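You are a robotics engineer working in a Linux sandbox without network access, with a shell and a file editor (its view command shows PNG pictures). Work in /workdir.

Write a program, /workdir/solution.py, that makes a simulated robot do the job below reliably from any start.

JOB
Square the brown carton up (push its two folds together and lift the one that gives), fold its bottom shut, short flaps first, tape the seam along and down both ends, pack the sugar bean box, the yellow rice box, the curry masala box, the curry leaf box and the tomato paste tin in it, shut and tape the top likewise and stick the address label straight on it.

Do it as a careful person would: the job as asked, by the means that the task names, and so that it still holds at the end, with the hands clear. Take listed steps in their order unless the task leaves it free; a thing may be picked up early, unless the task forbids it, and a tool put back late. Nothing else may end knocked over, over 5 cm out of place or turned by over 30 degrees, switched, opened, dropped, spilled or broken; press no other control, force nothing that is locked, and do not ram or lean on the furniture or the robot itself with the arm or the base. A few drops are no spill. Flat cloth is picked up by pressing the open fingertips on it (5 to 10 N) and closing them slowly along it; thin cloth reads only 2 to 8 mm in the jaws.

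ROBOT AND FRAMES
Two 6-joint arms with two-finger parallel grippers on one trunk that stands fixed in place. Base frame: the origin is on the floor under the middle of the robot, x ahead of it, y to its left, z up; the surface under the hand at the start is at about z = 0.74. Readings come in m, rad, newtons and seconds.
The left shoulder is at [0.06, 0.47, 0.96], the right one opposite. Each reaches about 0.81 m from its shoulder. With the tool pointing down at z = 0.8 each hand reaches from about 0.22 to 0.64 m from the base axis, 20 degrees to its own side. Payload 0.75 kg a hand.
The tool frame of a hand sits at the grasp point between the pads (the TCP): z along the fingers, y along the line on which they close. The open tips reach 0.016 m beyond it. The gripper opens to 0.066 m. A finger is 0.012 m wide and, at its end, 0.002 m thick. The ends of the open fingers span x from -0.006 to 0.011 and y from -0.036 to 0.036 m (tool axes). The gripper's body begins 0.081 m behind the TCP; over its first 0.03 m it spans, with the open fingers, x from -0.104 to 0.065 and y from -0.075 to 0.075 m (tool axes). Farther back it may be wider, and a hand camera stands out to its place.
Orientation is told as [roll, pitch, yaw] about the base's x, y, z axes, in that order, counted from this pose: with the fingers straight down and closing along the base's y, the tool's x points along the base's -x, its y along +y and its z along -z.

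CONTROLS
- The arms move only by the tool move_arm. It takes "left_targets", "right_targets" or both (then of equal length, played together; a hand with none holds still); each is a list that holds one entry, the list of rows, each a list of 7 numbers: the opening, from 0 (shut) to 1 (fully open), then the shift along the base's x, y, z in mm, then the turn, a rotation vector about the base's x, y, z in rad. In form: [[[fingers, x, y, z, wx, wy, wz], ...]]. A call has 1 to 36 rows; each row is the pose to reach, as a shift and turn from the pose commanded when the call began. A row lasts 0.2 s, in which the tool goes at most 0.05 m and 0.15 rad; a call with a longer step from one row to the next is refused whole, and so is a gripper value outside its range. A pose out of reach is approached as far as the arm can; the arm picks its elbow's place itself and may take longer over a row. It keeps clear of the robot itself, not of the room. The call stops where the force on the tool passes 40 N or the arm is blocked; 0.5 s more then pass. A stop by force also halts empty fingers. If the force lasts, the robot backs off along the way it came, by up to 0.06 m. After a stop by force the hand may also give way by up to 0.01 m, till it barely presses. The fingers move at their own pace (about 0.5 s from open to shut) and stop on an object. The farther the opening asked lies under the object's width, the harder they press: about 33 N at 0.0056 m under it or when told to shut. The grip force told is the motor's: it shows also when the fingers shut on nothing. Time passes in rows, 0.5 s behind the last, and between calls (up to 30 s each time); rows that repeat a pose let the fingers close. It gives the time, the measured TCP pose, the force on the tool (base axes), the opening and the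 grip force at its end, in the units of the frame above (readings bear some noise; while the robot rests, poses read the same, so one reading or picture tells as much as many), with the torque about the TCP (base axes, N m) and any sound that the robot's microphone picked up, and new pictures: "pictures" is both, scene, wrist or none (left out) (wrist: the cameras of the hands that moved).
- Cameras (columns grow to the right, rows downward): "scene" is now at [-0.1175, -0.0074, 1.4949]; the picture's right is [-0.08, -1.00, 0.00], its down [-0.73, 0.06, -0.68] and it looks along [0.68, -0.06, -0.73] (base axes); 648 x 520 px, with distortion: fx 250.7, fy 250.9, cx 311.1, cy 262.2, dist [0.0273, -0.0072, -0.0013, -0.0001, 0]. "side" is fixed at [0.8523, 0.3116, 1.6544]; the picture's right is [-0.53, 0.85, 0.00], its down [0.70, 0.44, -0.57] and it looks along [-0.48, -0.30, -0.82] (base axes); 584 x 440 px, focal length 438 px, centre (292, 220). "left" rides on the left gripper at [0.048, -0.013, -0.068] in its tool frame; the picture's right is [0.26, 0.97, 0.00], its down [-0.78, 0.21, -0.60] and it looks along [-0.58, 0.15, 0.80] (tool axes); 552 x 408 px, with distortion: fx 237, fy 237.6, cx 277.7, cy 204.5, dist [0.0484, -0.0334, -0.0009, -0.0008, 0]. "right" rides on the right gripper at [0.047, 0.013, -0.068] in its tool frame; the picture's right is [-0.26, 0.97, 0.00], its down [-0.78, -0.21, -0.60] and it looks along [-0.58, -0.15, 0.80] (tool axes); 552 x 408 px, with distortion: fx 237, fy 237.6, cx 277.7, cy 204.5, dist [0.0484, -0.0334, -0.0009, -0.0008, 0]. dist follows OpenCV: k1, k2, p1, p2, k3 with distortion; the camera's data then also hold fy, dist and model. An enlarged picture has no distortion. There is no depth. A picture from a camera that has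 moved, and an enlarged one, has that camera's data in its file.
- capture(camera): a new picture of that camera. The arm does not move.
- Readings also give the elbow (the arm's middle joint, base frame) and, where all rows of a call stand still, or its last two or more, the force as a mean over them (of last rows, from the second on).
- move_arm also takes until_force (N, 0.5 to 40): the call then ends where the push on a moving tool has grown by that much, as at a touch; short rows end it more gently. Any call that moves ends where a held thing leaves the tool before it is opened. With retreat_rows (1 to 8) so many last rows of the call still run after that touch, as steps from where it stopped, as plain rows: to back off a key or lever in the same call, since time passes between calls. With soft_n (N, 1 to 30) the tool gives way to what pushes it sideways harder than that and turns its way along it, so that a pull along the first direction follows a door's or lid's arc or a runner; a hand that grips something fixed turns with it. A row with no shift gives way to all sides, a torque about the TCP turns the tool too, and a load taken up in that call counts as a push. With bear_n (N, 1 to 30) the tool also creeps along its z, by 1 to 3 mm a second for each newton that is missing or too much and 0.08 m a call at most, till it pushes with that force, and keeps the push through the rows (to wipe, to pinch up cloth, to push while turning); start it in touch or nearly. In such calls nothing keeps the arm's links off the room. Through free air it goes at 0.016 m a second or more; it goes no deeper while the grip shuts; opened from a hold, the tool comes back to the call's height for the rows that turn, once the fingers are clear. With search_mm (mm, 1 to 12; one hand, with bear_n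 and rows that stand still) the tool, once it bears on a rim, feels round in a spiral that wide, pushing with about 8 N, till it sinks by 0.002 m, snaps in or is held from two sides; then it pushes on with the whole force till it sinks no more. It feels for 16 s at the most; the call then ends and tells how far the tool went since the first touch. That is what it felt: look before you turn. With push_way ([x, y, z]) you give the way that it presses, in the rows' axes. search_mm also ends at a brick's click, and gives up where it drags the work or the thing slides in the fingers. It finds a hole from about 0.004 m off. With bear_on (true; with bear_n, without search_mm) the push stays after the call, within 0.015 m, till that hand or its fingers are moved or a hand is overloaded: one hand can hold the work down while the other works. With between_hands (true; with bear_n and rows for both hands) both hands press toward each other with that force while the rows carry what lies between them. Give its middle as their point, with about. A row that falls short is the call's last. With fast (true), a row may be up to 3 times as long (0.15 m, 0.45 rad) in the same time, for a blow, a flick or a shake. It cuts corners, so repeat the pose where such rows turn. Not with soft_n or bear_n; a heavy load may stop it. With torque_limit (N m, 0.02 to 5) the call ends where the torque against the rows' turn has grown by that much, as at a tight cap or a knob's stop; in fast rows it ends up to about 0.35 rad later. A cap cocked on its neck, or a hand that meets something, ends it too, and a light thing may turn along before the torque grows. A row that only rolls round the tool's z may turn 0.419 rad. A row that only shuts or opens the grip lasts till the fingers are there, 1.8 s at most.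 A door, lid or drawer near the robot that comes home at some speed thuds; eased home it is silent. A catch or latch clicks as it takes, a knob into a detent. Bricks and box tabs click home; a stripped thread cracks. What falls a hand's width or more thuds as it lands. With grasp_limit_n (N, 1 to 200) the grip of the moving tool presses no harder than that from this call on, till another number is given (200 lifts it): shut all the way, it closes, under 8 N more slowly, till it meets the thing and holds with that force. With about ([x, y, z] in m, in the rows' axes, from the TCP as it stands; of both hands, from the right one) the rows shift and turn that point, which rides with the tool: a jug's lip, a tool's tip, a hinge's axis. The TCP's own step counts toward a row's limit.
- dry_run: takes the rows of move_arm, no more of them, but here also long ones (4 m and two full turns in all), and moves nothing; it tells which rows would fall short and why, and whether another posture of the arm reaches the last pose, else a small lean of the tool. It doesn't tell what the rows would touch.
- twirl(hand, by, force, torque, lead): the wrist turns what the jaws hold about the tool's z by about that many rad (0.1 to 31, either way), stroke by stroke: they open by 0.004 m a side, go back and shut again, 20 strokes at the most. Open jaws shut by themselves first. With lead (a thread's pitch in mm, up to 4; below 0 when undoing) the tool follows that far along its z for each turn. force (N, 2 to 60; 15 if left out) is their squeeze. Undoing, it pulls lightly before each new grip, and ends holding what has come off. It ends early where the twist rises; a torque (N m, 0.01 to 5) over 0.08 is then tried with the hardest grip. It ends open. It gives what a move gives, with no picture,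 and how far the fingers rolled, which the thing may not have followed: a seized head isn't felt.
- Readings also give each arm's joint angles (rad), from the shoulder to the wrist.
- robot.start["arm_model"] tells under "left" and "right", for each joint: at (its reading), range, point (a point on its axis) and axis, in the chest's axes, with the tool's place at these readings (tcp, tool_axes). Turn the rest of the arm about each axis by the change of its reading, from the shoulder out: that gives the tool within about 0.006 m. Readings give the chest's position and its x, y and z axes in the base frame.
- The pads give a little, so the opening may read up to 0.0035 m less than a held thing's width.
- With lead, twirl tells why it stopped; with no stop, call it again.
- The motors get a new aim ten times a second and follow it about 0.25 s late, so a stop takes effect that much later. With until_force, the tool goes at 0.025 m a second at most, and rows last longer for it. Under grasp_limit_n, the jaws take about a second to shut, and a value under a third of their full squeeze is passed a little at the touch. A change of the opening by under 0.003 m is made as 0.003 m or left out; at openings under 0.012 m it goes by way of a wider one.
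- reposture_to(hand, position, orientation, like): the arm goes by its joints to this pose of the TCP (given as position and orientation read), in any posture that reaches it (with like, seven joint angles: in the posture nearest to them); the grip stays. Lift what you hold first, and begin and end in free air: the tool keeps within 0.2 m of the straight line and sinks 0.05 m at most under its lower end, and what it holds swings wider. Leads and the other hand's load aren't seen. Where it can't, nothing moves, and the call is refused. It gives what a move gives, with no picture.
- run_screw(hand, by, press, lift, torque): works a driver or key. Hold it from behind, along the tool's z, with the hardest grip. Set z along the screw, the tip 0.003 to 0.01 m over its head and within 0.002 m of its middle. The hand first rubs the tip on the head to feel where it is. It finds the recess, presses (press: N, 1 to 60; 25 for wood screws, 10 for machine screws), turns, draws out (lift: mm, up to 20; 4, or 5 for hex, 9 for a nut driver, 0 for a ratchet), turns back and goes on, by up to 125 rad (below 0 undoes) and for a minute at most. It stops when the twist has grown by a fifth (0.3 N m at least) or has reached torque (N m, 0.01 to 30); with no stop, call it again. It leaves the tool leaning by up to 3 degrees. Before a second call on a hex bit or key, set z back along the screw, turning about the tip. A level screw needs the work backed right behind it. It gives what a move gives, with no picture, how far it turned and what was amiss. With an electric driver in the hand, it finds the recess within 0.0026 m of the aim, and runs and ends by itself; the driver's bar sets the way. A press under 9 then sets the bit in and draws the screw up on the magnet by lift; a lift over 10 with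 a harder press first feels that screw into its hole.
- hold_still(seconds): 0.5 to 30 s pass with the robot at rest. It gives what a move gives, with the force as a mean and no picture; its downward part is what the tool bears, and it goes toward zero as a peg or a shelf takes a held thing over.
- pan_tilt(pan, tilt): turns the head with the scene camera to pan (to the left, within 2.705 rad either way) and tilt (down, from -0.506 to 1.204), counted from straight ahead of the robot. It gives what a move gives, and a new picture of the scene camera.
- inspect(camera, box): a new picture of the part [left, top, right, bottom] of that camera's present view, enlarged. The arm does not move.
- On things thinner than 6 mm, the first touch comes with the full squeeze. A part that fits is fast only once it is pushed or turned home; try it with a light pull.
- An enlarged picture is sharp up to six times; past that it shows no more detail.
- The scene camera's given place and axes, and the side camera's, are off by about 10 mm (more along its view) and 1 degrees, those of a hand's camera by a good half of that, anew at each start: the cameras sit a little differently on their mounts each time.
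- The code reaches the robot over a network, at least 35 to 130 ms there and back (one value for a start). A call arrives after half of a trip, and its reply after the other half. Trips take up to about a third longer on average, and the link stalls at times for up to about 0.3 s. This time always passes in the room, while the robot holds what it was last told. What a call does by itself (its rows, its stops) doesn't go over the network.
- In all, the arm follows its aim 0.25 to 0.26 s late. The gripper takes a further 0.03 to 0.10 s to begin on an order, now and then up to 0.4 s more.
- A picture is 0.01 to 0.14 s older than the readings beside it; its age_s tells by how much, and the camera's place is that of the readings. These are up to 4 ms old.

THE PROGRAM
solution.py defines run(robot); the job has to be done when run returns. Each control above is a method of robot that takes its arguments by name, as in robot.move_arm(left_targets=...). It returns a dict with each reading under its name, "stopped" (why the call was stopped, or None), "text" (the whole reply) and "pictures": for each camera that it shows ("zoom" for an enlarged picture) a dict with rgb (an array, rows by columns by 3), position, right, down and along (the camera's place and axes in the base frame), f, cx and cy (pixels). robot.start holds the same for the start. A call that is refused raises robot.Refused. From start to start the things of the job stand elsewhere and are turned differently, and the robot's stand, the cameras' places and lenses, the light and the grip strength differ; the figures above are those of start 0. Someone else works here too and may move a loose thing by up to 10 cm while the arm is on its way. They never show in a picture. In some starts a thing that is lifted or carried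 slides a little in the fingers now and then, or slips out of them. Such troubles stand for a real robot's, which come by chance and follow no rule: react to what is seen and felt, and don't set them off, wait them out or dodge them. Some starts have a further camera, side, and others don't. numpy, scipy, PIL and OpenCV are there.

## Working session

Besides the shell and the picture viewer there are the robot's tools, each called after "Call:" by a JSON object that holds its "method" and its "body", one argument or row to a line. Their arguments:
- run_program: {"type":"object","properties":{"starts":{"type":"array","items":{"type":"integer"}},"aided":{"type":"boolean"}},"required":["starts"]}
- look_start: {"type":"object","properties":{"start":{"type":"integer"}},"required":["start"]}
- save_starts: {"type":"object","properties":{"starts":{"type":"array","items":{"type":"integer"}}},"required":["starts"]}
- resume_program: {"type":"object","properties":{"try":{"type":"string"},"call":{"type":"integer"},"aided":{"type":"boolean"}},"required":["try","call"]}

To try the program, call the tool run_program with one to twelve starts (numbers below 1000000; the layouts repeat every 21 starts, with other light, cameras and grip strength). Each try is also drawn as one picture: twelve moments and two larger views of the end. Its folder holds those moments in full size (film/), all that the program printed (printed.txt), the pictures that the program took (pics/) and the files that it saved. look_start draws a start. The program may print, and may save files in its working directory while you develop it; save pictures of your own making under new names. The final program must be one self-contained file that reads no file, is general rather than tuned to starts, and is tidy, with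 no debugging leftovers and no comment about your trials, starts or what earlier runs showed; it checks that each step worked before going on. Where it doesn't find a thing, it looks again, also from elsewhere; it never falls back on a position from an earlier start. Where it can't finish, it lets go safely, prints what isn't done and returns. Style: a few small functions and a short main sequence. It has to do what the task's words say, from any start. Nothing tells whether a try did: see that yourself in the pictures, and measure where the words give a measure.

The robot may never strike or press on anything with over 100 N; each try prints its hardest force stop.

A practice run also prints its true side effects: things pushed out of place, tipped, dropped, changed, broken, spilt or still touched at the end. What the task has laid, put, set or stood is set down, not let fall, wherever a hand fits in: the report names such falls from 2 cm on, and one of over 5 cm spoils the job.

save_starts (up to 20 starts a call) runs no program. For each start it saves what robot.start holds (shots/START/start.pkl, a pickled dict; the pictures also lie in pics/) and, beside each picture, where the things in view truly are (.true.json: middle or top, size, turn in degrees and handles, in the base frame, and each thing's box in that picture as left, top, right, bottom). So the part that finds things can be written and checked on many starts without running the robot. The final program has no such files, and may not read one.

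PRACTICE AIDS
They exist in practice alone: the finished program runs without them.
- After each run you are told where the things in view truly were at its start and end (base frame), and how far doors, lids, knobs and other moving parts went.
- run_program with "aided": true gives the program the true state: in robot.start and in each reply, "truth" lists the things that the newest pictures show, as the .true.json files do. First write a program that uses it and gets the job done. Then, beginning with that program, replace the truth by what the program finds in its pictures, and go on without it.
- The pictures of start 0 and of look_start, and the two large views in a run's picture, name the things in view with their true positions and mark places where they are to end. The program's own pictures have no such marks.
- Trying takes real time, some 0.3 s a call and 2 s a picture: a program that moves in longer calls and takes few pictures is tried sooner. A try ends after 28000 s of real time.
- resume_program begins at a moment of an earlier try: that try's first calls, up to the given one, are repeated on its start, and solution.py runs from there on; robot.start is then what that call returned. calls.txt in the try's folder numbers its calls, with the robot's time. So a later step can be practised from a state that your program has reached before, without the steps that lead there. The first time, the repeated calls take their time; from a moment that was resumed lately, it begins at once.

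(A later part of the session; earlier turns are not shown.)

```bash
cd /workdir && cat src/e_tape.py
```

```text
# ---------------------------------------------------------------- taping

ROLLER = vec(0.232, -0.036, 0.003)
GUN_WIDTH = 0.022
CARRY = vec(0.2, -0.45, 2.3, 0, 0.5, -2.6)
ON_FAR_WALL = ((-0.016, -0.048, 3), (0.012, -0.048, 3), (0.012, -0.012, 3), (0.012, -0.001, 5), (0.014, 0.002, 8),
               (0.03, -0.006, 10), (0.08, -0.006, 10))
ON_SEAM = ((0.16, -0.006, 15), (0.23, -0.006, 25))
ON_NEAR_WALL = ((0.255, -0.004, 25), (0.27, -0.004, 30), (0.272, -0.008, 45), (0.262, -0.02, 50), (0.246, -0.02, 50),
                (0.231, -0.022, 50), (0.231, -0.045, 50), (0.231, -0.068, 50))
CUTTING = ((0.231, -0.068, 44), (0.234, -0.068, 38), (0.238, -0.068, 32), (0.29, -0.055, 35), (0.31, 0.03, 50))


class Held:
    """A thing in a hand, with its origin and axes in the tool's."""

    def tool_pose(self, origin, axes):
        R = axes @ self.axes.T
        return origin - R @ self.origin, R


class Gun(Held):
    """The tape gun, for the right hand. Its axes: along the handle, towards the roll, and up as it lies."""

    def __init__(self, rig, eyes):
        self.rig, self.eyes, self.arm = rig, eyes, rig.right
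        self.pose = self.home = None
        self.seek()

    def seek(self):
        """Find the gun; its home is where someone else last put it."""
        pose = self.eyes.seek('tape gun', find_gun, 0.3, [vec(0.42, -0.36, TABLE)], PLACES)
        if self.home is None or moved(self.pose, pose, 0.05) > 0.025:
            self.home = pose + self.ahead(pose)
        self.pose = pose

    @staticmethod
    def ahead(pose):
        """A small step along the lying gun that keeps the wrist clear of the shoulder."""
        return np.clip(0.325 - pose[0], 0, 0.02) * heading(pose[2])

    def upright(self, box, along, up, lean):
        """The tool pose for a place of the roller, counted from the far end of the seam, and a lean of the handle."""
        axes = rot(box.w, -lean) @ np.column_stack([-Z, -box.m, -box.w])
        return self.tool_pose(box.at(along - 0.122, 0, up + 0.0025) - axes @ ROLLER, axes)

    def lying(self, pose):
        """The hand's pose on the lying gun, and a posture above it from which the wrist can turn the gun upright."""
        origin, axes = vec(*pose[:2], TABLE + GUN_LEVEL), about_z(pose[2])
        for tilt in (0, 3, -3, 6, -6, 9, -9, 12, -12):
            p, R = self.tool_pose(origin, rot(axes[:, 0], tilt) @ axes)
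            q, margin = self.arm.posture([(p + 0.05 * Z + self.ahead(pose), R), (p, R)], lambda q: q[3] + q[5] < 0)
            if margin > 0.07:
                return p, R, q
        raise Failed('the tape gun is out of reach')

    def take(self):
        """Grip the handle leaning, so that it comes to rest against the palm."""
        rig, arm = self.rig, self.arm
        self.seek()
        self.axes = tool(rot(Y, -44) @ -Z, -Y).T
        self.origin = self.axes @ vec(-0.04, 0, 0.006)
        p, R, q = self.lying(self.pose)
        rig.go(arm, grip=0.8)
        rig.assume(arm, CARRY)
        rig.assume(arm, q)
        rig.go(arm, p, R, speed=0.08, free=True)
        seen, support = track_gun(self.eyes.scene(vec(*self.pose[:2], TABLE) + 0.06 * heading(self.pose[2]), 0.2), self.pose)
        log('gun at hand', self.pose, seen, round(support, 2)); rig.thing('gun')  #D
        if support < 0.3 or moved(self.pose, seen, 0.05) > 0.015:
            raise Failed('the tape gun has been moved')
        rig.pinch({arm: [(p, R)]}, GUN_WIDTH)
        arm.load = (4.0, self.origin + self.axes @ vec(0.11, 0.005, 0))
        rig.shift(arm, 0.05 * Z + self.ahead(self.pose), speed=0.06)
        rig.sweep(arm, CARRY)
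        self.origin, self.axes = rot(Y, -5) @ self.origin, rot(Y, -5) @ self.axes
        if not arm.holds(GUN_WIDTH):
            raise Failed('the tape gun slipped')

    def measure(self):
        """See how the gun has settled in the fingers; gives how much of its outline was found."""
        arm = self.arm

        def held(x):
            return turn(x[3:]) @ self.origin + x[:3], turn(x[3:]) @ self.axes

        def shape(x):
            origin, axes = held(x)
            return [arm.p + (origin + part @ axes.T) @ arm.R.T for part in GUN_RED]

        view = self.eyes.scene(np.concatenate(shape(np.zeros(6))).mean(0), 0.2)
        x, support = fit([view], [view.colour(*RED, value=0.15)], shape, np.zeros(6), vec(0.004, 0.002, 0.004, 0.01, 0.1, 0.01),
                         (0.025, 0.012, 0.006, 0.004))
        dbg_gun(self, view, shape(x), held(x), x, support)  #D
        self.origin, self.axes = held(x)
        return support

    def put_back(self):
        rig, arm = self.rig, self.arm
        p, R, q = self.lying(self.home)
        rig.sweep(arm, CARRY)
        rig.sweep(arm, q)
        rig.go(arm, p + 0.012 * Z, speed=0.06, free=True)
        rig.settle(arm)
        rig.go(arm, p - 0.003 * Z, speed=0.03)
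        arm.load, self.pose = NO_LOAD, self.home
        rig.go(arm, p)
        rig.snap(); rig.thing('gun'); rig.show('down', arm)  #D
        rig.go(arm, grip=0.8, hold=2)
        rig.shift(arm, 0.06 * Z + self.ahead(self.home), speed=0.08)
        rig.park(arm)


def roll(gun, box, points):
    """Take the roller through points; gives the sounds heard on the way."""
    rig = gun.rig
    rig.sounds = ''
    for point in points:
        rig.move({gun.arm: [gun.upright(box, *point)]}, speed=0.04, spin=0.4, hold=1)
        dbg_roll(gun, box, point)  #D
    return rig.sounds


def start_tape(rig, box, gun):
    """Roll the tape up the far wall and onto the seam, while the left hand holds the flaps."""
    p, R = gun.upright(box, -0.04, -0.048, 3)
    rig.sweep(gun.arm, joints_for(gun.arm.side, vec(p[0] - 0.05, p[1] - 0.17, max(p[2] + 0.04, 1.08)), R))
    gun.measure()
    rig.go(gun.arm, *gun.upright(box, -0.04, -0.048, 3), speed=0.1, free=True)
    rig.settle(gun.arm)
    if gun.measure() < 0.3:
        raise Failed('the tape gun does not sit right in the hand')
    heard = roll(gun, box, ON_FAR_WALL)
    if 'rip' not in heard or 'snap' in heard:
        raise Failed('the tape did not take hold')


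def finish_tape(rig, box, gun):
    """Roll the tape along the seam and down the near wall and cut it; the left hand makes way and pins the carton."""
    left = rig.left
    pin, R = by_tip(box.at(-0.03, 0.058, 0.0025), facing(-Z - 0.4 * box.w - 0.1 * box.m, box.m, box.w), 0)
    rig.shift(left, 0.05 * Z, speed=0.06)
    rig.shift(left, 0.2 * box.w + 0.04 * Z)
    rig.glide(left, pin + 0.06 * Z + 0.17 * box.w + 0.08 * box.m, R)
    heard = roll(gun, box, ON_SEAM)
    rig.go(left, pin + 0.03 * Z, free=True)
    rig.go(left, pin - 0.016 * Z, speed=0.05)
    heard += roll(gun, box, ON_NEAR_WALL)
    roll(gun, box, CUTTING)
    if 'rip' not in heard or 'snap' in heard:
        raise Failed('the tape tore')


def leave_seam(rig, box, gun):
    """Lift both hands off the carton and bring the gun round to its side."""
    left, right = rig.arms
    roller = right.aim_p + right.aim_R @ (gun.origin + gun.axes @ ROLLER)
    rise = np.clip(box.top[2] + 0.09 - roller[2], 0, 0.09)
    rig.move({left: [(left.aim_p + 0.06 * Z,)], right: [(right.aim_p + rise * Z,)]}, speed=0.08)
    rig.park(left)
    rig.go(right, vec(0.36, -0.28, 1.17), gun.upright(box, 0, 0, 3)[1])


def tape_shut(job, shape):
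    """Tape the seam that faces up, and see that it holds the flaps."""
    rig, gun = job.rig, job.gun
    if rig.parked(rig.left):
        fold_long(job, shape)
    box = Box(job.carton, RIMS[shape])
    rig.retry(gun.take, rig.right)
    try:
        start_tape(rig, box, gun)
        finish_tape(rig, box, gun)
    finally:
        leave_seam(rig, box, gun)
        gun.put_back()
    flaps = job.see(shape, (90, 90), (90, 55))[1]
    dbg_tape(job, shape)  #D
    if flaps < 75:
        raise Failed('the tape does not hold the flaps')
```

```bash
cd /workdir && cat src/b_vision.py src/c_eyes.py
```

```text
# ---------------------------------------------------------------- pictures

class View:
    """An undistorted picture and the pose of its camera."""

    def __init__(self, picture):
        self.f, self.centre = picture['f'], vec(picture['cx'], picture['cy'])
        self.position = vec(*picture['position'])
        self.axes = np.column_stack([picture['right'], picture['down'], picture['along']])
        self.rgb = np.float32(picture['rgb'])
        self.size = vec(*self.rgb.shape[1::-1])
        if 'dist' in picture:
            cx, cy = self.centre - 0.5
            lens, ideal = (vec([self.f, 0, cx], [0, fy, cy], [0, 0, 1]) for fy in (picture.get('fy', self.f), self.f))
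            self.rgb = cv2.undistort(self.rgb, lens, vec(*picture['dist']), None, ideal)

    def balance(self, white):
        """Hue, saturation and brightness, with the given colour as grey of brightness 1."""
        smooth = cv2.GaussianBlur(self.rgb, (0, 0), 0.8) / np.float32(white)
        self.hue, self.saturation, self.value = cv2.split(cv2.cvtColor(smooth, cv2.COLOR_RGB2HSV))
        return self

    def placed(self, position, axes):
        view = copy.copy(self)
        view.position, view.axes = position, axes
        return view

    def project(self, points):
        d = (points - self.position) @ self.axes
        return self.centre + self.f * d[..., :2] / np.maximum(d[..., 2:], 0.01)

    def on_level(self, pixels, z):
        xy = (np.asarray(pixels, float) - self.centre) / self.f
        ray = xy @ self.axes[:, :2].T + self.axes[:, 2]
        return self.position + ray * (z - self.position[2]) / np.minimum(ray[..., 2:], -0.01)

    def scale(self, point):
        """Pixels to the metre at a point."""
        return self.f / max((point - self.position) @ self.axes[:, 2], 0.03)

    def shows(self, pixels, border=3):
        return ((pixels > border) & (pixels < self.size - border)).all(-1)

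    def colour(self, hue, within, saturation, most=1.0, value=0.2):
        return ((np.abs(wrap(self.hue - hue, 360)) < within) & (self.saturation > saturation)
                & (self.saturation <= most) & (self.value > value))

    def robot(self):
        return (self.value < 0.47) & (self.saturation < 0.25)


def sample(image, pixels):
    grid = np.float32(pixels).reshape(-1, pixels.shape[-2], 2) - np.float32(0.5)
    values = cv2.remap(np.float32(image), grid[..., 0], grid[..., 1], cv2.INTER_LINEAR)
    return values.reshape(pixels.shape[:-1] + image.shape[2:])


def table_grid(step):
    x, y = np.meshgrid(np.arange(0.1, 0.76, step), np.arange(-0.7, 0.7, step), indexing='ij')
    return np.stack([x, y, np.full_like(x, TABLE)], -1)


def table_colour(views):
    grid = table_grid(0.01)[20:52, 20:125].reshape(-1, 3)
    c = np.concatenate([sample(v.rgb, v.project(grid))[v.shows(v.project(grid))] for v in views]) + 1
    grey = c[np.ptp(c, axis=1) < 0.3 * c.max(1)]
    return np.median(grey[grey.max(1) >= np.percentile(grey.max(1), 30)], 0)


def morph(mask, operation, pixels):
    size = 2 * max(int(round(pixels / 2)), 1) + 1
    return cv2.morphologyEx(np.uint8(mask), operation, cv2.getStructuringElement(cv2.MORPH_ELLIPSE, (size, size)))


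def blobs(mask):
    """Outlines of the mask's patches, the largest first."""
    found = cv2.findContours(np.uint8(mask), cv2.RETR_EXTERNAL, cv2.CHAIN_APPROX_NONE)[0]
    return sorted(found, key=cv2.contourArea, reverse=True)


def hull(pixels):
    return cv2.convexHull(np.float32(pixels).clip(-9999, 9999))[:, 0]


def painted(view, parts):
    mask = np.zeros(view.rgb.shape[:2], np.uint8)
    for part in parts:
        cv2.fillConvexPoly(mask, np.int32(16 * hull(view.project(part)) - 8), 1, shift=4)
    return mask


def outline(view, parts):
    """Points on the outline of a shape made of convex parts, as weights of its corners, and their outward normals."""
    pixels = view.project(np.concatenate(parts))
    edges, first = [], 0
    for part in parts:
        ring = first + cv2.convexHull(np.float32(pixels[first:first + len(part)]), returnPoints=False).ravel()
        edges += zip(ring, np.roll(ring, -1))
        first += len(part)
    step = np.clip(np.ptp(pixels, axis=0).max() / 50, 1.5, 7)
    weights, normals = [], []
    for i, j in edges:
        d = pixels[j] - pixels[i]
        count = min(int(round(norm(d) / step)), 200)
        for t in (np.arange(count) + 0.5) / max(count, 1):
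            weights.append(np.bincount([i, j], [1 - t, t], len(pixels)))
            normals.append(unit([d[1], -d[0]]))
    weights, normals = np.reshape(weights, (-1, len(pixels))), np.reshape(normals, (-1, 2))
    at = view.project(weights @ np.concatenate(parts))
    free = view.shows(at) & (sample(painted(view, parts), at + 3 * normals) < 0.1)
    return weights[free], normals[free]


def match(view, mask, parts, reach):
    """For points of the shape's outline, the nearest edge of the mask; also how many points are not hidden."""
    weights, normals = outline(view, parts)
    if len(weights) == 0:
        return weights, normals, normals, 0
    corners = np.concatenate(parts)
    at = view.project(weights @ corners)
    span = max(int(reach * view.scale(corners.mean(0))), 3)
    steps = np.arange(-span, span + 1.0)
    line = at[:, None] + steps[:, None] * normals[:, None]
    inside = sample(mask, line) > 0.5
    hidden = (sample(morph(view.robot(), cv2.MORPH_DILATE, 6), line) > 0) | ~view.shows(line)
    cost = np.where(inside[:, :-1] & ~inside[:, 1:] & ~hidden[:, 1:], np.abs(steps[:-1] + 0.5), np.inf)
    i = np.flatnonzero(np.isfinite(cost.min(1)))
    if len(i) == 0:
        return weights[i], normals[i], normals[i], np.sum(~hidden[:, span])
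    edge = line[i, cost.argmin(1)[i]]
    near = np.arange(-2.5, 4)
    change = (np.diff(sample(view.rgb, edge[:, None] + near[:, None] * normals[i, None]), axis=1) ** 2).sum(2) + 1
    edge = edge + normals[i] * (change @ (near[:-1] + 0.5) / change.sum(1))[:, None]
    return weights[i], normals[i], edge, np.sum(~hidden[:, span])


def fit(views, masks, shape, guess, spread, reaches=(0.03, 0.015, 0.008, 0.004), place=None):
    """Numbers for which the shape's outline lies on the edges of the masks, and the share of it that does.

    With place, the numbers also set the cameras' poses."""
    x = guess = vec(*guess)
    seen = place or (lambda _: views)

    def misses(x):
        corners = np.concatenate(shape(x))
        return np.concatenate([((v.project(weights @ corners) - edge) * normals).sum(1) / s
                               for v, s, (weights, normals, edge, _) in zip(seen(x), scales, matches)])

    for reach in reaches:
        scales = [v.scale(np.concatenate(shape(x)).mean(0)) for v in seen(x)]
        matches = [match(v, mask, shape(x), reach) for v, mask in zip(seen(x), masks)]
        for _ in range(4):
            miss = misses(x)
            slope = np.column_stack([(misses(x + 1e-3 * d) - miss) / 1e-3 for d in np.diag(spread)])
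            weight = 1 / (1 + (miss / (reach / 4)) ** 2) / (reach / 2) ** 2
            x = x - spread * np.linalg.solve(slope.T * weight @ slope + np.eye(len(x)),
                                             slope.T * weight @ miss + (x - guess) / spread)
    return x, np.sum(np.abs(misses(x)) < reaches[-1] / 2) / max(sum(m[3] for m in matches), 30)


def agreement(view, mask, parts):
    """How much more of the mask lies just inside the shape's outline than just outside it."""
    model, scale, seen = painted(view, parts), view.scale(np.concatenate(parts).mean(0)), ~view.robot()
    cv2.drawContours(model, blobs(model), -1, 1, cv2.FILLED)
    inside, outside = ((morph(model, way, 0.04 * scale) != morph(model, way, 0.008 * scale)) & seen
                       for way in (cv2.MORPH_ERODE, cv2.MORPH_DILATE))
    return mask[inside].sum() / (inside.sum() + 1) - mask[outside].sum() / (outside.sum() + 1)


# ---------------------------------------------------------------- shapes

def block(xs, ys, zs):
    return vec(*[(x, y, z) for x in xs for y in ys for z in zs])


def drum(x, y, radius, zs):
    return vec(*[vec(x, y, z) + radius * heading(a) for a in np.arange(24) * np.pi / 12 for z in zs])


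def lattice(*spans, step=0.013):
    return block(*[np.linspace(a, b, int((b - a) / step) + 2) for a, b in spans])


def on_table(parts, pose):
    """The parts of a shape at a pose (x, y, yaw) on the table."""
    return [part @ about_z(pose[2]).T + vec(pose[0], pose[1], TABLE) for part in parts]


def solid(size, pose, floor=0.0):
    return on_table([block((-size[0] / 2, size[0] / 2), (-size[1] / 2, size[1] / 2), (floor, floor + size[2]))], pose)[0]


def card_mask(view):
    return morph(view.colour(33, 11, 0.24, 0.58, 0.3), cv2.MORPH_CLOSE, view.f / 45)


LENGTH, WIDTH, WALL, FLAP, CARD = 0.24, 0.17, 0.10, 0.085, 0.0035
LYING, STANDING, ON_END = np.column_stack([X, Z, -Y]), np.eye(3), np.column_stack([Z, Y, -X])
OPEN, SHUT = np.zeros(4), np.full(4, np.pi / 2)


def carton(pose, stance, walls=np.pi / 2, upper=OPEN, lower=OPEN):
    """The carton's twelve panels; the flaps' angles go round from the end that its yaw points to."""
    a, b = LENGTH / 2 * X, WIDTH / 2 * heading(walls)
    corners = [a - b, a + b, b - a, -a - b, a - b]
    parts = []
    for k, (p, q) in enumerate(zip(corners, corners[1:])):
        along, half = unit(q - p), norm(q - p) / 2
        out = vec(along[1], -along[0], 0)
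        parts.append((p + q) / 2 + block((-half, half), (0, CARD), (-WALL / 2, WALL / 2)) @ [along, out, Z])
        for up, angle in ((Z, upper[k]), (-Z, lower[k])):
            c, s = np.cos(angle), np.sin(angle)
            flap = block((0.003 - half, half - 0.003), (0, CARD), (0, FLAP)) @ [along, c * out + s * up, c * up - s * out]
            parts.append((p + q) / 2 + up * (0.0512 if k % 2 else 0.048) + flap)
    parts = np.array(parts) @ stance.T
    return on_table(parts - parts[..., 2].min() * Z, pose)


def flat(x):
    return carton(x, LYING, np.radians(2))


def tube(x):
    return carton(x, LYING, x[3])


def upturned(x):
    """Standing on its top flaps; x[3] is the angle of the short bottom flaps, x[4] that of the long ones."""
    return carton(x, STANDING, upper=x[[3, 4, 3, 4]])


def on_end(x):
    return carton(x, ON_END, upper=SHUT)


def opened(x):
    """Upright and open; x[3] and x[4] are the angles of the long top flaps."""
    return carton(x, STANDING, upper=vec(0, x[3], 0, x[4]), lower=SHUT)


def closing(x):
    """Upright; x[3] is the angle of the short top flaps, x[4] that of the long ones."""
    return carton(x, STANDING, upper=x[[3, 4, 3, 4]], lower=SHUT)


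def find_flat(view):
    """Pose of the flat carton: the best place for its rectangle on a plan of the table."""
    grid = table_grid(0.005)
    plan = sample(card_mask(view), view.project(grid))
    x, y = np.meshgrid(*[np.arange(-52, 53) * 0.005] * 2, indexing='ij')
    best = (0,)
    for yaw in np.radians(np.arange(-180, 0, 3)):
        c, s = heading(yaw)[:2]
        cover = cv2.filter2D(plan, -1, np.float32((np.abs(c * x + s * y) < 0.206) & (np.abs(c * y - s * x) < 0.136)),
                             borderType=cv2.BORDER_CONSTANT)
        best = max(best, (cover.max(), *grid.reshape(-1, 3)[cover.argmax(), :2], yaw))
    return vec(*best[1:])


class Thing:
    """A loose thing, known by its size and main colour."""

    def __init__(self, name, size, colour, bridge=0.026):
        self.name, self.size, self.colour, self.bridge = name, vec(*size), colour, bridge
        self.round = size[0] == size[1]

    def shape(self, pose, view, floor=0.0):
        """The coloured part: a whole box, or the side of a tin that faces the camera."""
        length, width, height = self.size
        if not self.round:
            return [solid(self.size, pose, floor)]
        to = view.position[:2] - pose[:2]
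        angles = np.linspace(-0.95, 0.95, 9) * np.arccos(min(width / 2 / norm(to), 0.9))
        return on_table([vec(*[0.49 * width * heading(a) + (floor + z) * Z for a in pair for z in (0.003, height - 0.003)])
                         for pair in zip(angles, angles[1:])], (*pose[:2], np.arctan2(to[1], to[0])))

    def mask(self, view, at):
        scale = view.scale(at)
        return morph(morph(view.colour(*self.colour), cv2.MORPH_CLOSE, self.bridge * scale), cv2.MORPH_OPEN, 0.002 * scale)

    def track(self, view, pose, floor=0.0):
        """Its pose (x, y, yaw) if it lies about where it is expected, else None."""
        mask, expected = self.mask(view, vec(*pose[:2], TABLE + floor)), painted(view, self.shape(pose, view, floor))
        if not self.round:
            patches = [cv2.fillConvexPoly(np.zeros_like(mask), np.int32(hull(blob)), 1) for blob in blobs(mask)[:12]]
            mask = max(patches, key=lambda patch: np.sum(patch & expected), default=mask)
        pose, support = fit([view], [mask], lambda x: self.shape(x, view, floor), pose, vec(0.02, 0.02, 0.3), (0.012, 0.008, 0.005))
        self.dbg = support  #D
        return pose if support > 0.45 else None

    def find(self, view, near, within, floor=0.0):
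        """Pose of the patch of its colour that is most like it, or None."""
        near = vec(*near[:2], TABLE + floor + self.size[2] / 2)
        best = (0.6, None)
        for blob in blobs(self.mask(view, near))[:12]:
            ring = hull(blob + 0.5)
            middle = view.on_level((ring.min(0) + ring.max(0)) / 2, near[2])
            if not 0.1 < middle[0] < 0.76 or norm(middle - near) > within:
                continue
            for yaw in np.radians(np.arange(0, 10 if self.round else 180, 10)):
                model = hull(view.project(np.concatenate(self.shape(vec(*middle[:2], yaw), view, floor))))
                shift = (ring.min(0) + ring.max(0) - model.min(0) - model.max(0)) / 2
                common = cv2.intersectConvexConvex(ring, model + shift)[0]
                score = common / (cv2.contourArea(ring) + cv2.contourArea(model) - common)
                if score > best[0]:
                    best = (score, vec(*view.on_level(view.project(middle) + shift, near[2])[:2], yaw))
        return None if best[1] is None else self.track(view, best[1], floor)


RED = (2, 11, 0.4)
SUGAR = Thing('sugar bean box', (0.11, 0.056, 0.042), RED)
RICE = Thing('yellow rice box', (0.11, 0.056, 0.042), (220, 28, 0.2))
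MASALA = Thing('curry masala box', (0.085, 0.05, 0.03), (24, 11, 0.62))
LEAF = Thing('curry leaf box', (0.08, 0.046, 0.028), (110, 38, 0.22))
TIN = Thing('tomato paste tin', (0.054, 0.054, 0.038), RED, bridge=0.012)
GOODS = (SUGAR, RICE, MASALA, LEAF, TIN)
HANDLE = Thing('tape gun', (0.128, 0.019, 0.03), RED, bridge=0)
GUN_LEVEL = 0.029
GUN_RED = [block((-0.064, 0.064), (-0.0093, 0.0093), (-0.0147, 0.0147)), drum(0.124, 0.027, 0.0372, (0.024,))]
LABEL = Thing('address label', (0.114, 0.076, 0.001), (0, 181, -1, 0.25, 1.3), bridge=0.012)
FEEDER_TOP = 0.0745


def track_gun(view, pose):
    """Pose of the lying tape gun near a guess, and the share of its red parts' outline that is found."""
    parts = [part + GUN_LEVEL * Z for part in GUN_RED]
    return fit([view], [view.colour(*RED)], lambda x: on_table(parts, x), pose, vec(0.02, 0.02, 0.2), (0.02, 0.01, 0.005, 0.004))


def find_gun(view, near):
    """Pose of the lying tape gun, from its handle and the hub of its roll, or None."""
    handle = HANDLE.find(view, near, 0.35, GUN_LEVEL - 0.015)
    if handle is None:
        return None
    pose, support = max((track_gun(view, handle + vec(0, 0, about)) for about in (0, np.pi)), key=lambda f: f[1])
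    return vec(*pose[:2], wrap(pose[2])) if support > 0.5 else None


def find_label(view, near):
    """Pose of the label on its feeder, heading away from its free end, or None."""
    pose = LABEL.find(view, near, 0.3, FEEDER_TOP)
    return None if pose is None else vec(*pose[:2], wrap(pose[2], np.pi))


# ---------------------------------------------------------------- looking

SPOT = vec(0.362, -0.045, TABLE)
PLACES = [vec(x, y, TABLE) for y in (0.36, 0.12, -0.36, -0.12) for x in (0.33, 0.56)]


class Eyes:
    """The cameras, with their true places as far as they are known."""

    def __init__(self, rig):
        self.rig = rig
        self.whole = View(rig.robot.start['pictures']['scene'])
        self.white = {'scene': table_colour([self.whole])}
        self.fix = {name: np.zeros(6) for name in ('scene', 'left', 'right')}
        self.mount = {}
        for arm in rig.arms:
            view = View(rig.robot.start['pictures'][arm.name])
            self.mount[arm.name] = (arm.read_R.T @ (view.position - arm.read_p), arm.read_R.T @ view.axes)

    def on_head(self, view, fix):
        return view.placed(view.position + fix[:3], turn(fix[3:]) @ view.axes)

    def on_hand(self, view, name, p, R, fix):
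        position, axes = self.mount[name]
        return view.placed(p + R @ (position + fix[:3]), R @ turn(fix[3:]) @ axes)

    def scene(self, at=SPOT, half=0.3):
        """The scene camera's view, enlarged to so many metres either side of a point."""
        whole = self.on_head(self.whole, self.fix['scene'])
        middle, reach = whole.project(at), half * whole.scale(at) * whole.size / whole.size[0]
        box = np.r_[np.maximum(middle - reach, 0), np.minimum(middle + reach, whole.size)]
        view = View(self.rig.call('inspect', camera='scene', box=[int(b) for b in box])['pictures']['zoom'])
        return self.on_head(view, self.fix['scene']).balance(self.white['scene'])

    def hand(self, arm):
        view = View(self.rig.call('capture', camera=arm.name)['pictures'][arm.name])
        view = self.on_hand(view, arm.name, arm.p, arm.R, self.fix[arm.name])
        return view.balance(self.white[arm.name]) if arm.name in self.white else view

    def aimed(self, arm, target, along, distance, up):
        """The tool pose at which the hand's camera looks at a point."""
        position, axes = self.mount[arm.name]
        R = tool(along, -up) @ axes.T
        return target - distance * unit(along) - R @ position, R

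    def from_above(self, at):
        """A place as the nearer hand sees it."""
        arm = self.rig.left if at[1] > -0.05 else self.rig.right
        out = unit((at - vec(0.06, -0.47 * arm.side, 0)) * [1, 1, 0])
        postures = [joints_for(arm.side, *self.aimed(arm, at - 0.08 * out, lean * out - Z, 0.4, out)) for lean in (0.2, 0.5, 0.8, 1.1)]
        self.rig.sweep(arm, max(postures, key=lambda q: min(arm.margin(q), 0.1)))
        view = self.hand(arm)
        self.rig.park(arm)
        return view

    def seek(self, name, find, half, *stages):
        """What find(view, place) gives first, looking at each stage's places from the head and then from a hand."""
        for places in stages:
            for look, at in itertools.product((lambda at: self.scene(at, half), self.from_above), places):
                found = find(look(at), at)
                if found is not None:
                    return found
        raise Failed(f'the {name} was not found')


def survey(rig, eyes, arm, middle, dice, count=12):
    """Pictures of the flat carton from varied postures of one arm, each with its joint readings."""
    postures = []
    for _ in range(20000):
        along = heading(dice.uniform(0, 2 * np.pi)) * dice.uniform(0, 1.3) - Z
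        p, R = eyes.aimed(arm, middle + vec(*dice.uniform(-0.05, 0.05, 2), 0), along, dice.uniform(0.27, 0.38), dice.randn(3))
        q = joints_for(arm.side, p, R)
        if len(postures) >= count / 2:
            q = wrap(q * [1, 1, 1, 1, -1, 1] + [0, 0, 0, np.pi, 0, np.pi])
        if arm.margin(q) > 0.15 and all(0.15 < at[0] < 0.52 and at[1] * arm.side < 0.15 and at[2] > 0.95
                                        for at in (p, p - 0.2 * R[:, 2])):
            postures.append(q)
        if len(postures) == count:
            break
    shots = []
    while postures:
        q = postures.pop(int(np.argmin([norm(q - arm.q) for q in postures])))
        try:
            rig.reposture(arm, q)
        except rig.robot.Refused:
            continue
        shots.append((eyes.hand(arm), arm, arm.q - arm.offset))
    rig.park(arm)
    white = eyes.white.setdefault(arm.name, table_colour([view for view, _, _ in shots]))
    return [(view.balance(white), arm, q) for view, arm, q in shots]


def locate_flat(eyes):
    """The flat carton's pose, and the view that shows it."""
    guess = find_flat(eyes.scene(half=0.5))
    view = eyes.scene(vec(*guess[:2], TABLE), 0.3)
    return fit([view], [card_mask(view)], flat, guess, vec(0.03, 0.03, 0.1))[0], view


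def moved(before, after, reach):
    """How far a thing that reaches so far from its middle has moved between two poses."""
    return norm(vec(*(after - before)[:2], reach * wrap(after[2] - before[2])))


def calibrate(rig, eyes):
    """Find the joints' and cameras' true zero from views of the flat carton."""
    dice = np.random.RandomState(0)
    for _ in range(3):
        pose, scene = locate_flat(eyes)
        shots = [shot for arm in rig.arms for shot in survey(rig, eyes, arm, vec(*pose[:2], TABLE), dice)]
        if moved(pose, locate_flat(eyes)[0], 0.2) > 0.003:
            continue

        def place(x):
            fix = dict(zip(rig.arms, x[9:].reshape(2, 12)))
            return [eyes.on_head(scene, x[3:9])] + [
                eyes.on_hand(view, arm.name, *chain(arm.side, q + fix[arm][:6])[:2], fix[arm][6:]) for view, arm, q in shots]

        views = [scene] + [view for view, _, _ in shots]
        spread = np.r_[0.03, 0.03, 0.1, [0.012] * 3, [0.02] * 3, ([0.04] * 6 + [0.005] * 3 + [0.008] * 3) * 2]
        x, support = fit(views, [card_mask(v) for v in views], flat, np.r_[pose, np.zeros(30)],
                         spread, (0.08, 0.05, 0.03, 0.015, 0.008, 0.004, 0.003), place)
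        log('calibration', round(support, 2), len(shots), x[:3])  #D
        if support > 0.5:
            eyes.fix['scene'] = x[3:9]
            for arm, fix in zip(rig.arms, x[9:].reshape(2, 12)):
                arm.rezero(fix[:6])
                eyes.fix[arm.name] = fix[6:]
            return
    raise Failed('the flat carton was not seen well enough')


def fit_carton(view, shape, guesses):
    """The numbers of a shape of the carton that suit a view best, or None if it has another shape."""
    mask, best = card_mask(view), (0.66, None)
    for dyaw, dx, dy in itertools.product((0, 0.4, -0.4), (0, 0.07, -0.07), (0, 0.07, -0.07)):
        for guess in guesses:
            shift, spread = vec([dx, dy, dyaw, 0, 0], [0.03, 0.03, 0.15, 0.3, 0.3])[:, :len(guess)]
            x = fit([view], [mask], shape, guess + shift, spread, (0.06, 0.03, 0.015, 0.008, 0.004))[0]
            best = max(best, (agreement(view, mask, shape(x)), x), key=lambda b: b[0])
        if best[0] > 0.75:
            break
    dbg_fit(view, shape, x if best[1] is None else best[1], best[0], (dyaw, dx, dy))  #D
    return best[1]


class Box:
    """Where the standing carton is: the middle of its rim, and its axes towards the near end (m) and the left side (w)."""

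    def __init__(self, pose, height):
        self.pose, self.top = pose[:3], vec(*pose[:2], TABLE + height)
        self.m = heading(pose[2])
        self.w = np.cross(self.m, Z)

    def at(self, along, across=0.0, up=0.0):
        return self.top + along * self.m + across * self.w + up * Z


class Job:
    """The robot, and what it knows of the things of the job."""

    def __init__(self, robot):
        self.rig = Rig(robot)
        self.eyes = Eyes(self.rig)
        self.carton = self.bench = self.gun = None

    def see(self, shape, *angles, near=None):
        """Find the carton in a shape, trying each given set of its angles (degrees); gives the angles found."""
        near = self.carton[:3] if near is None else near
        guesses = [np.r_[near, np.radians(degrees)] for degrees in angles or [()]]
        self.carton = self.eyes.seek('carton in the expected shape', lambda view, _: fit_carton(view, shape, guesses), 0.3,
                                     [np.concatenate(shape(guesses[0])).mean(0)])
        self.rig.ang()  #D
        return np.degrees(self.carton[3:])
```

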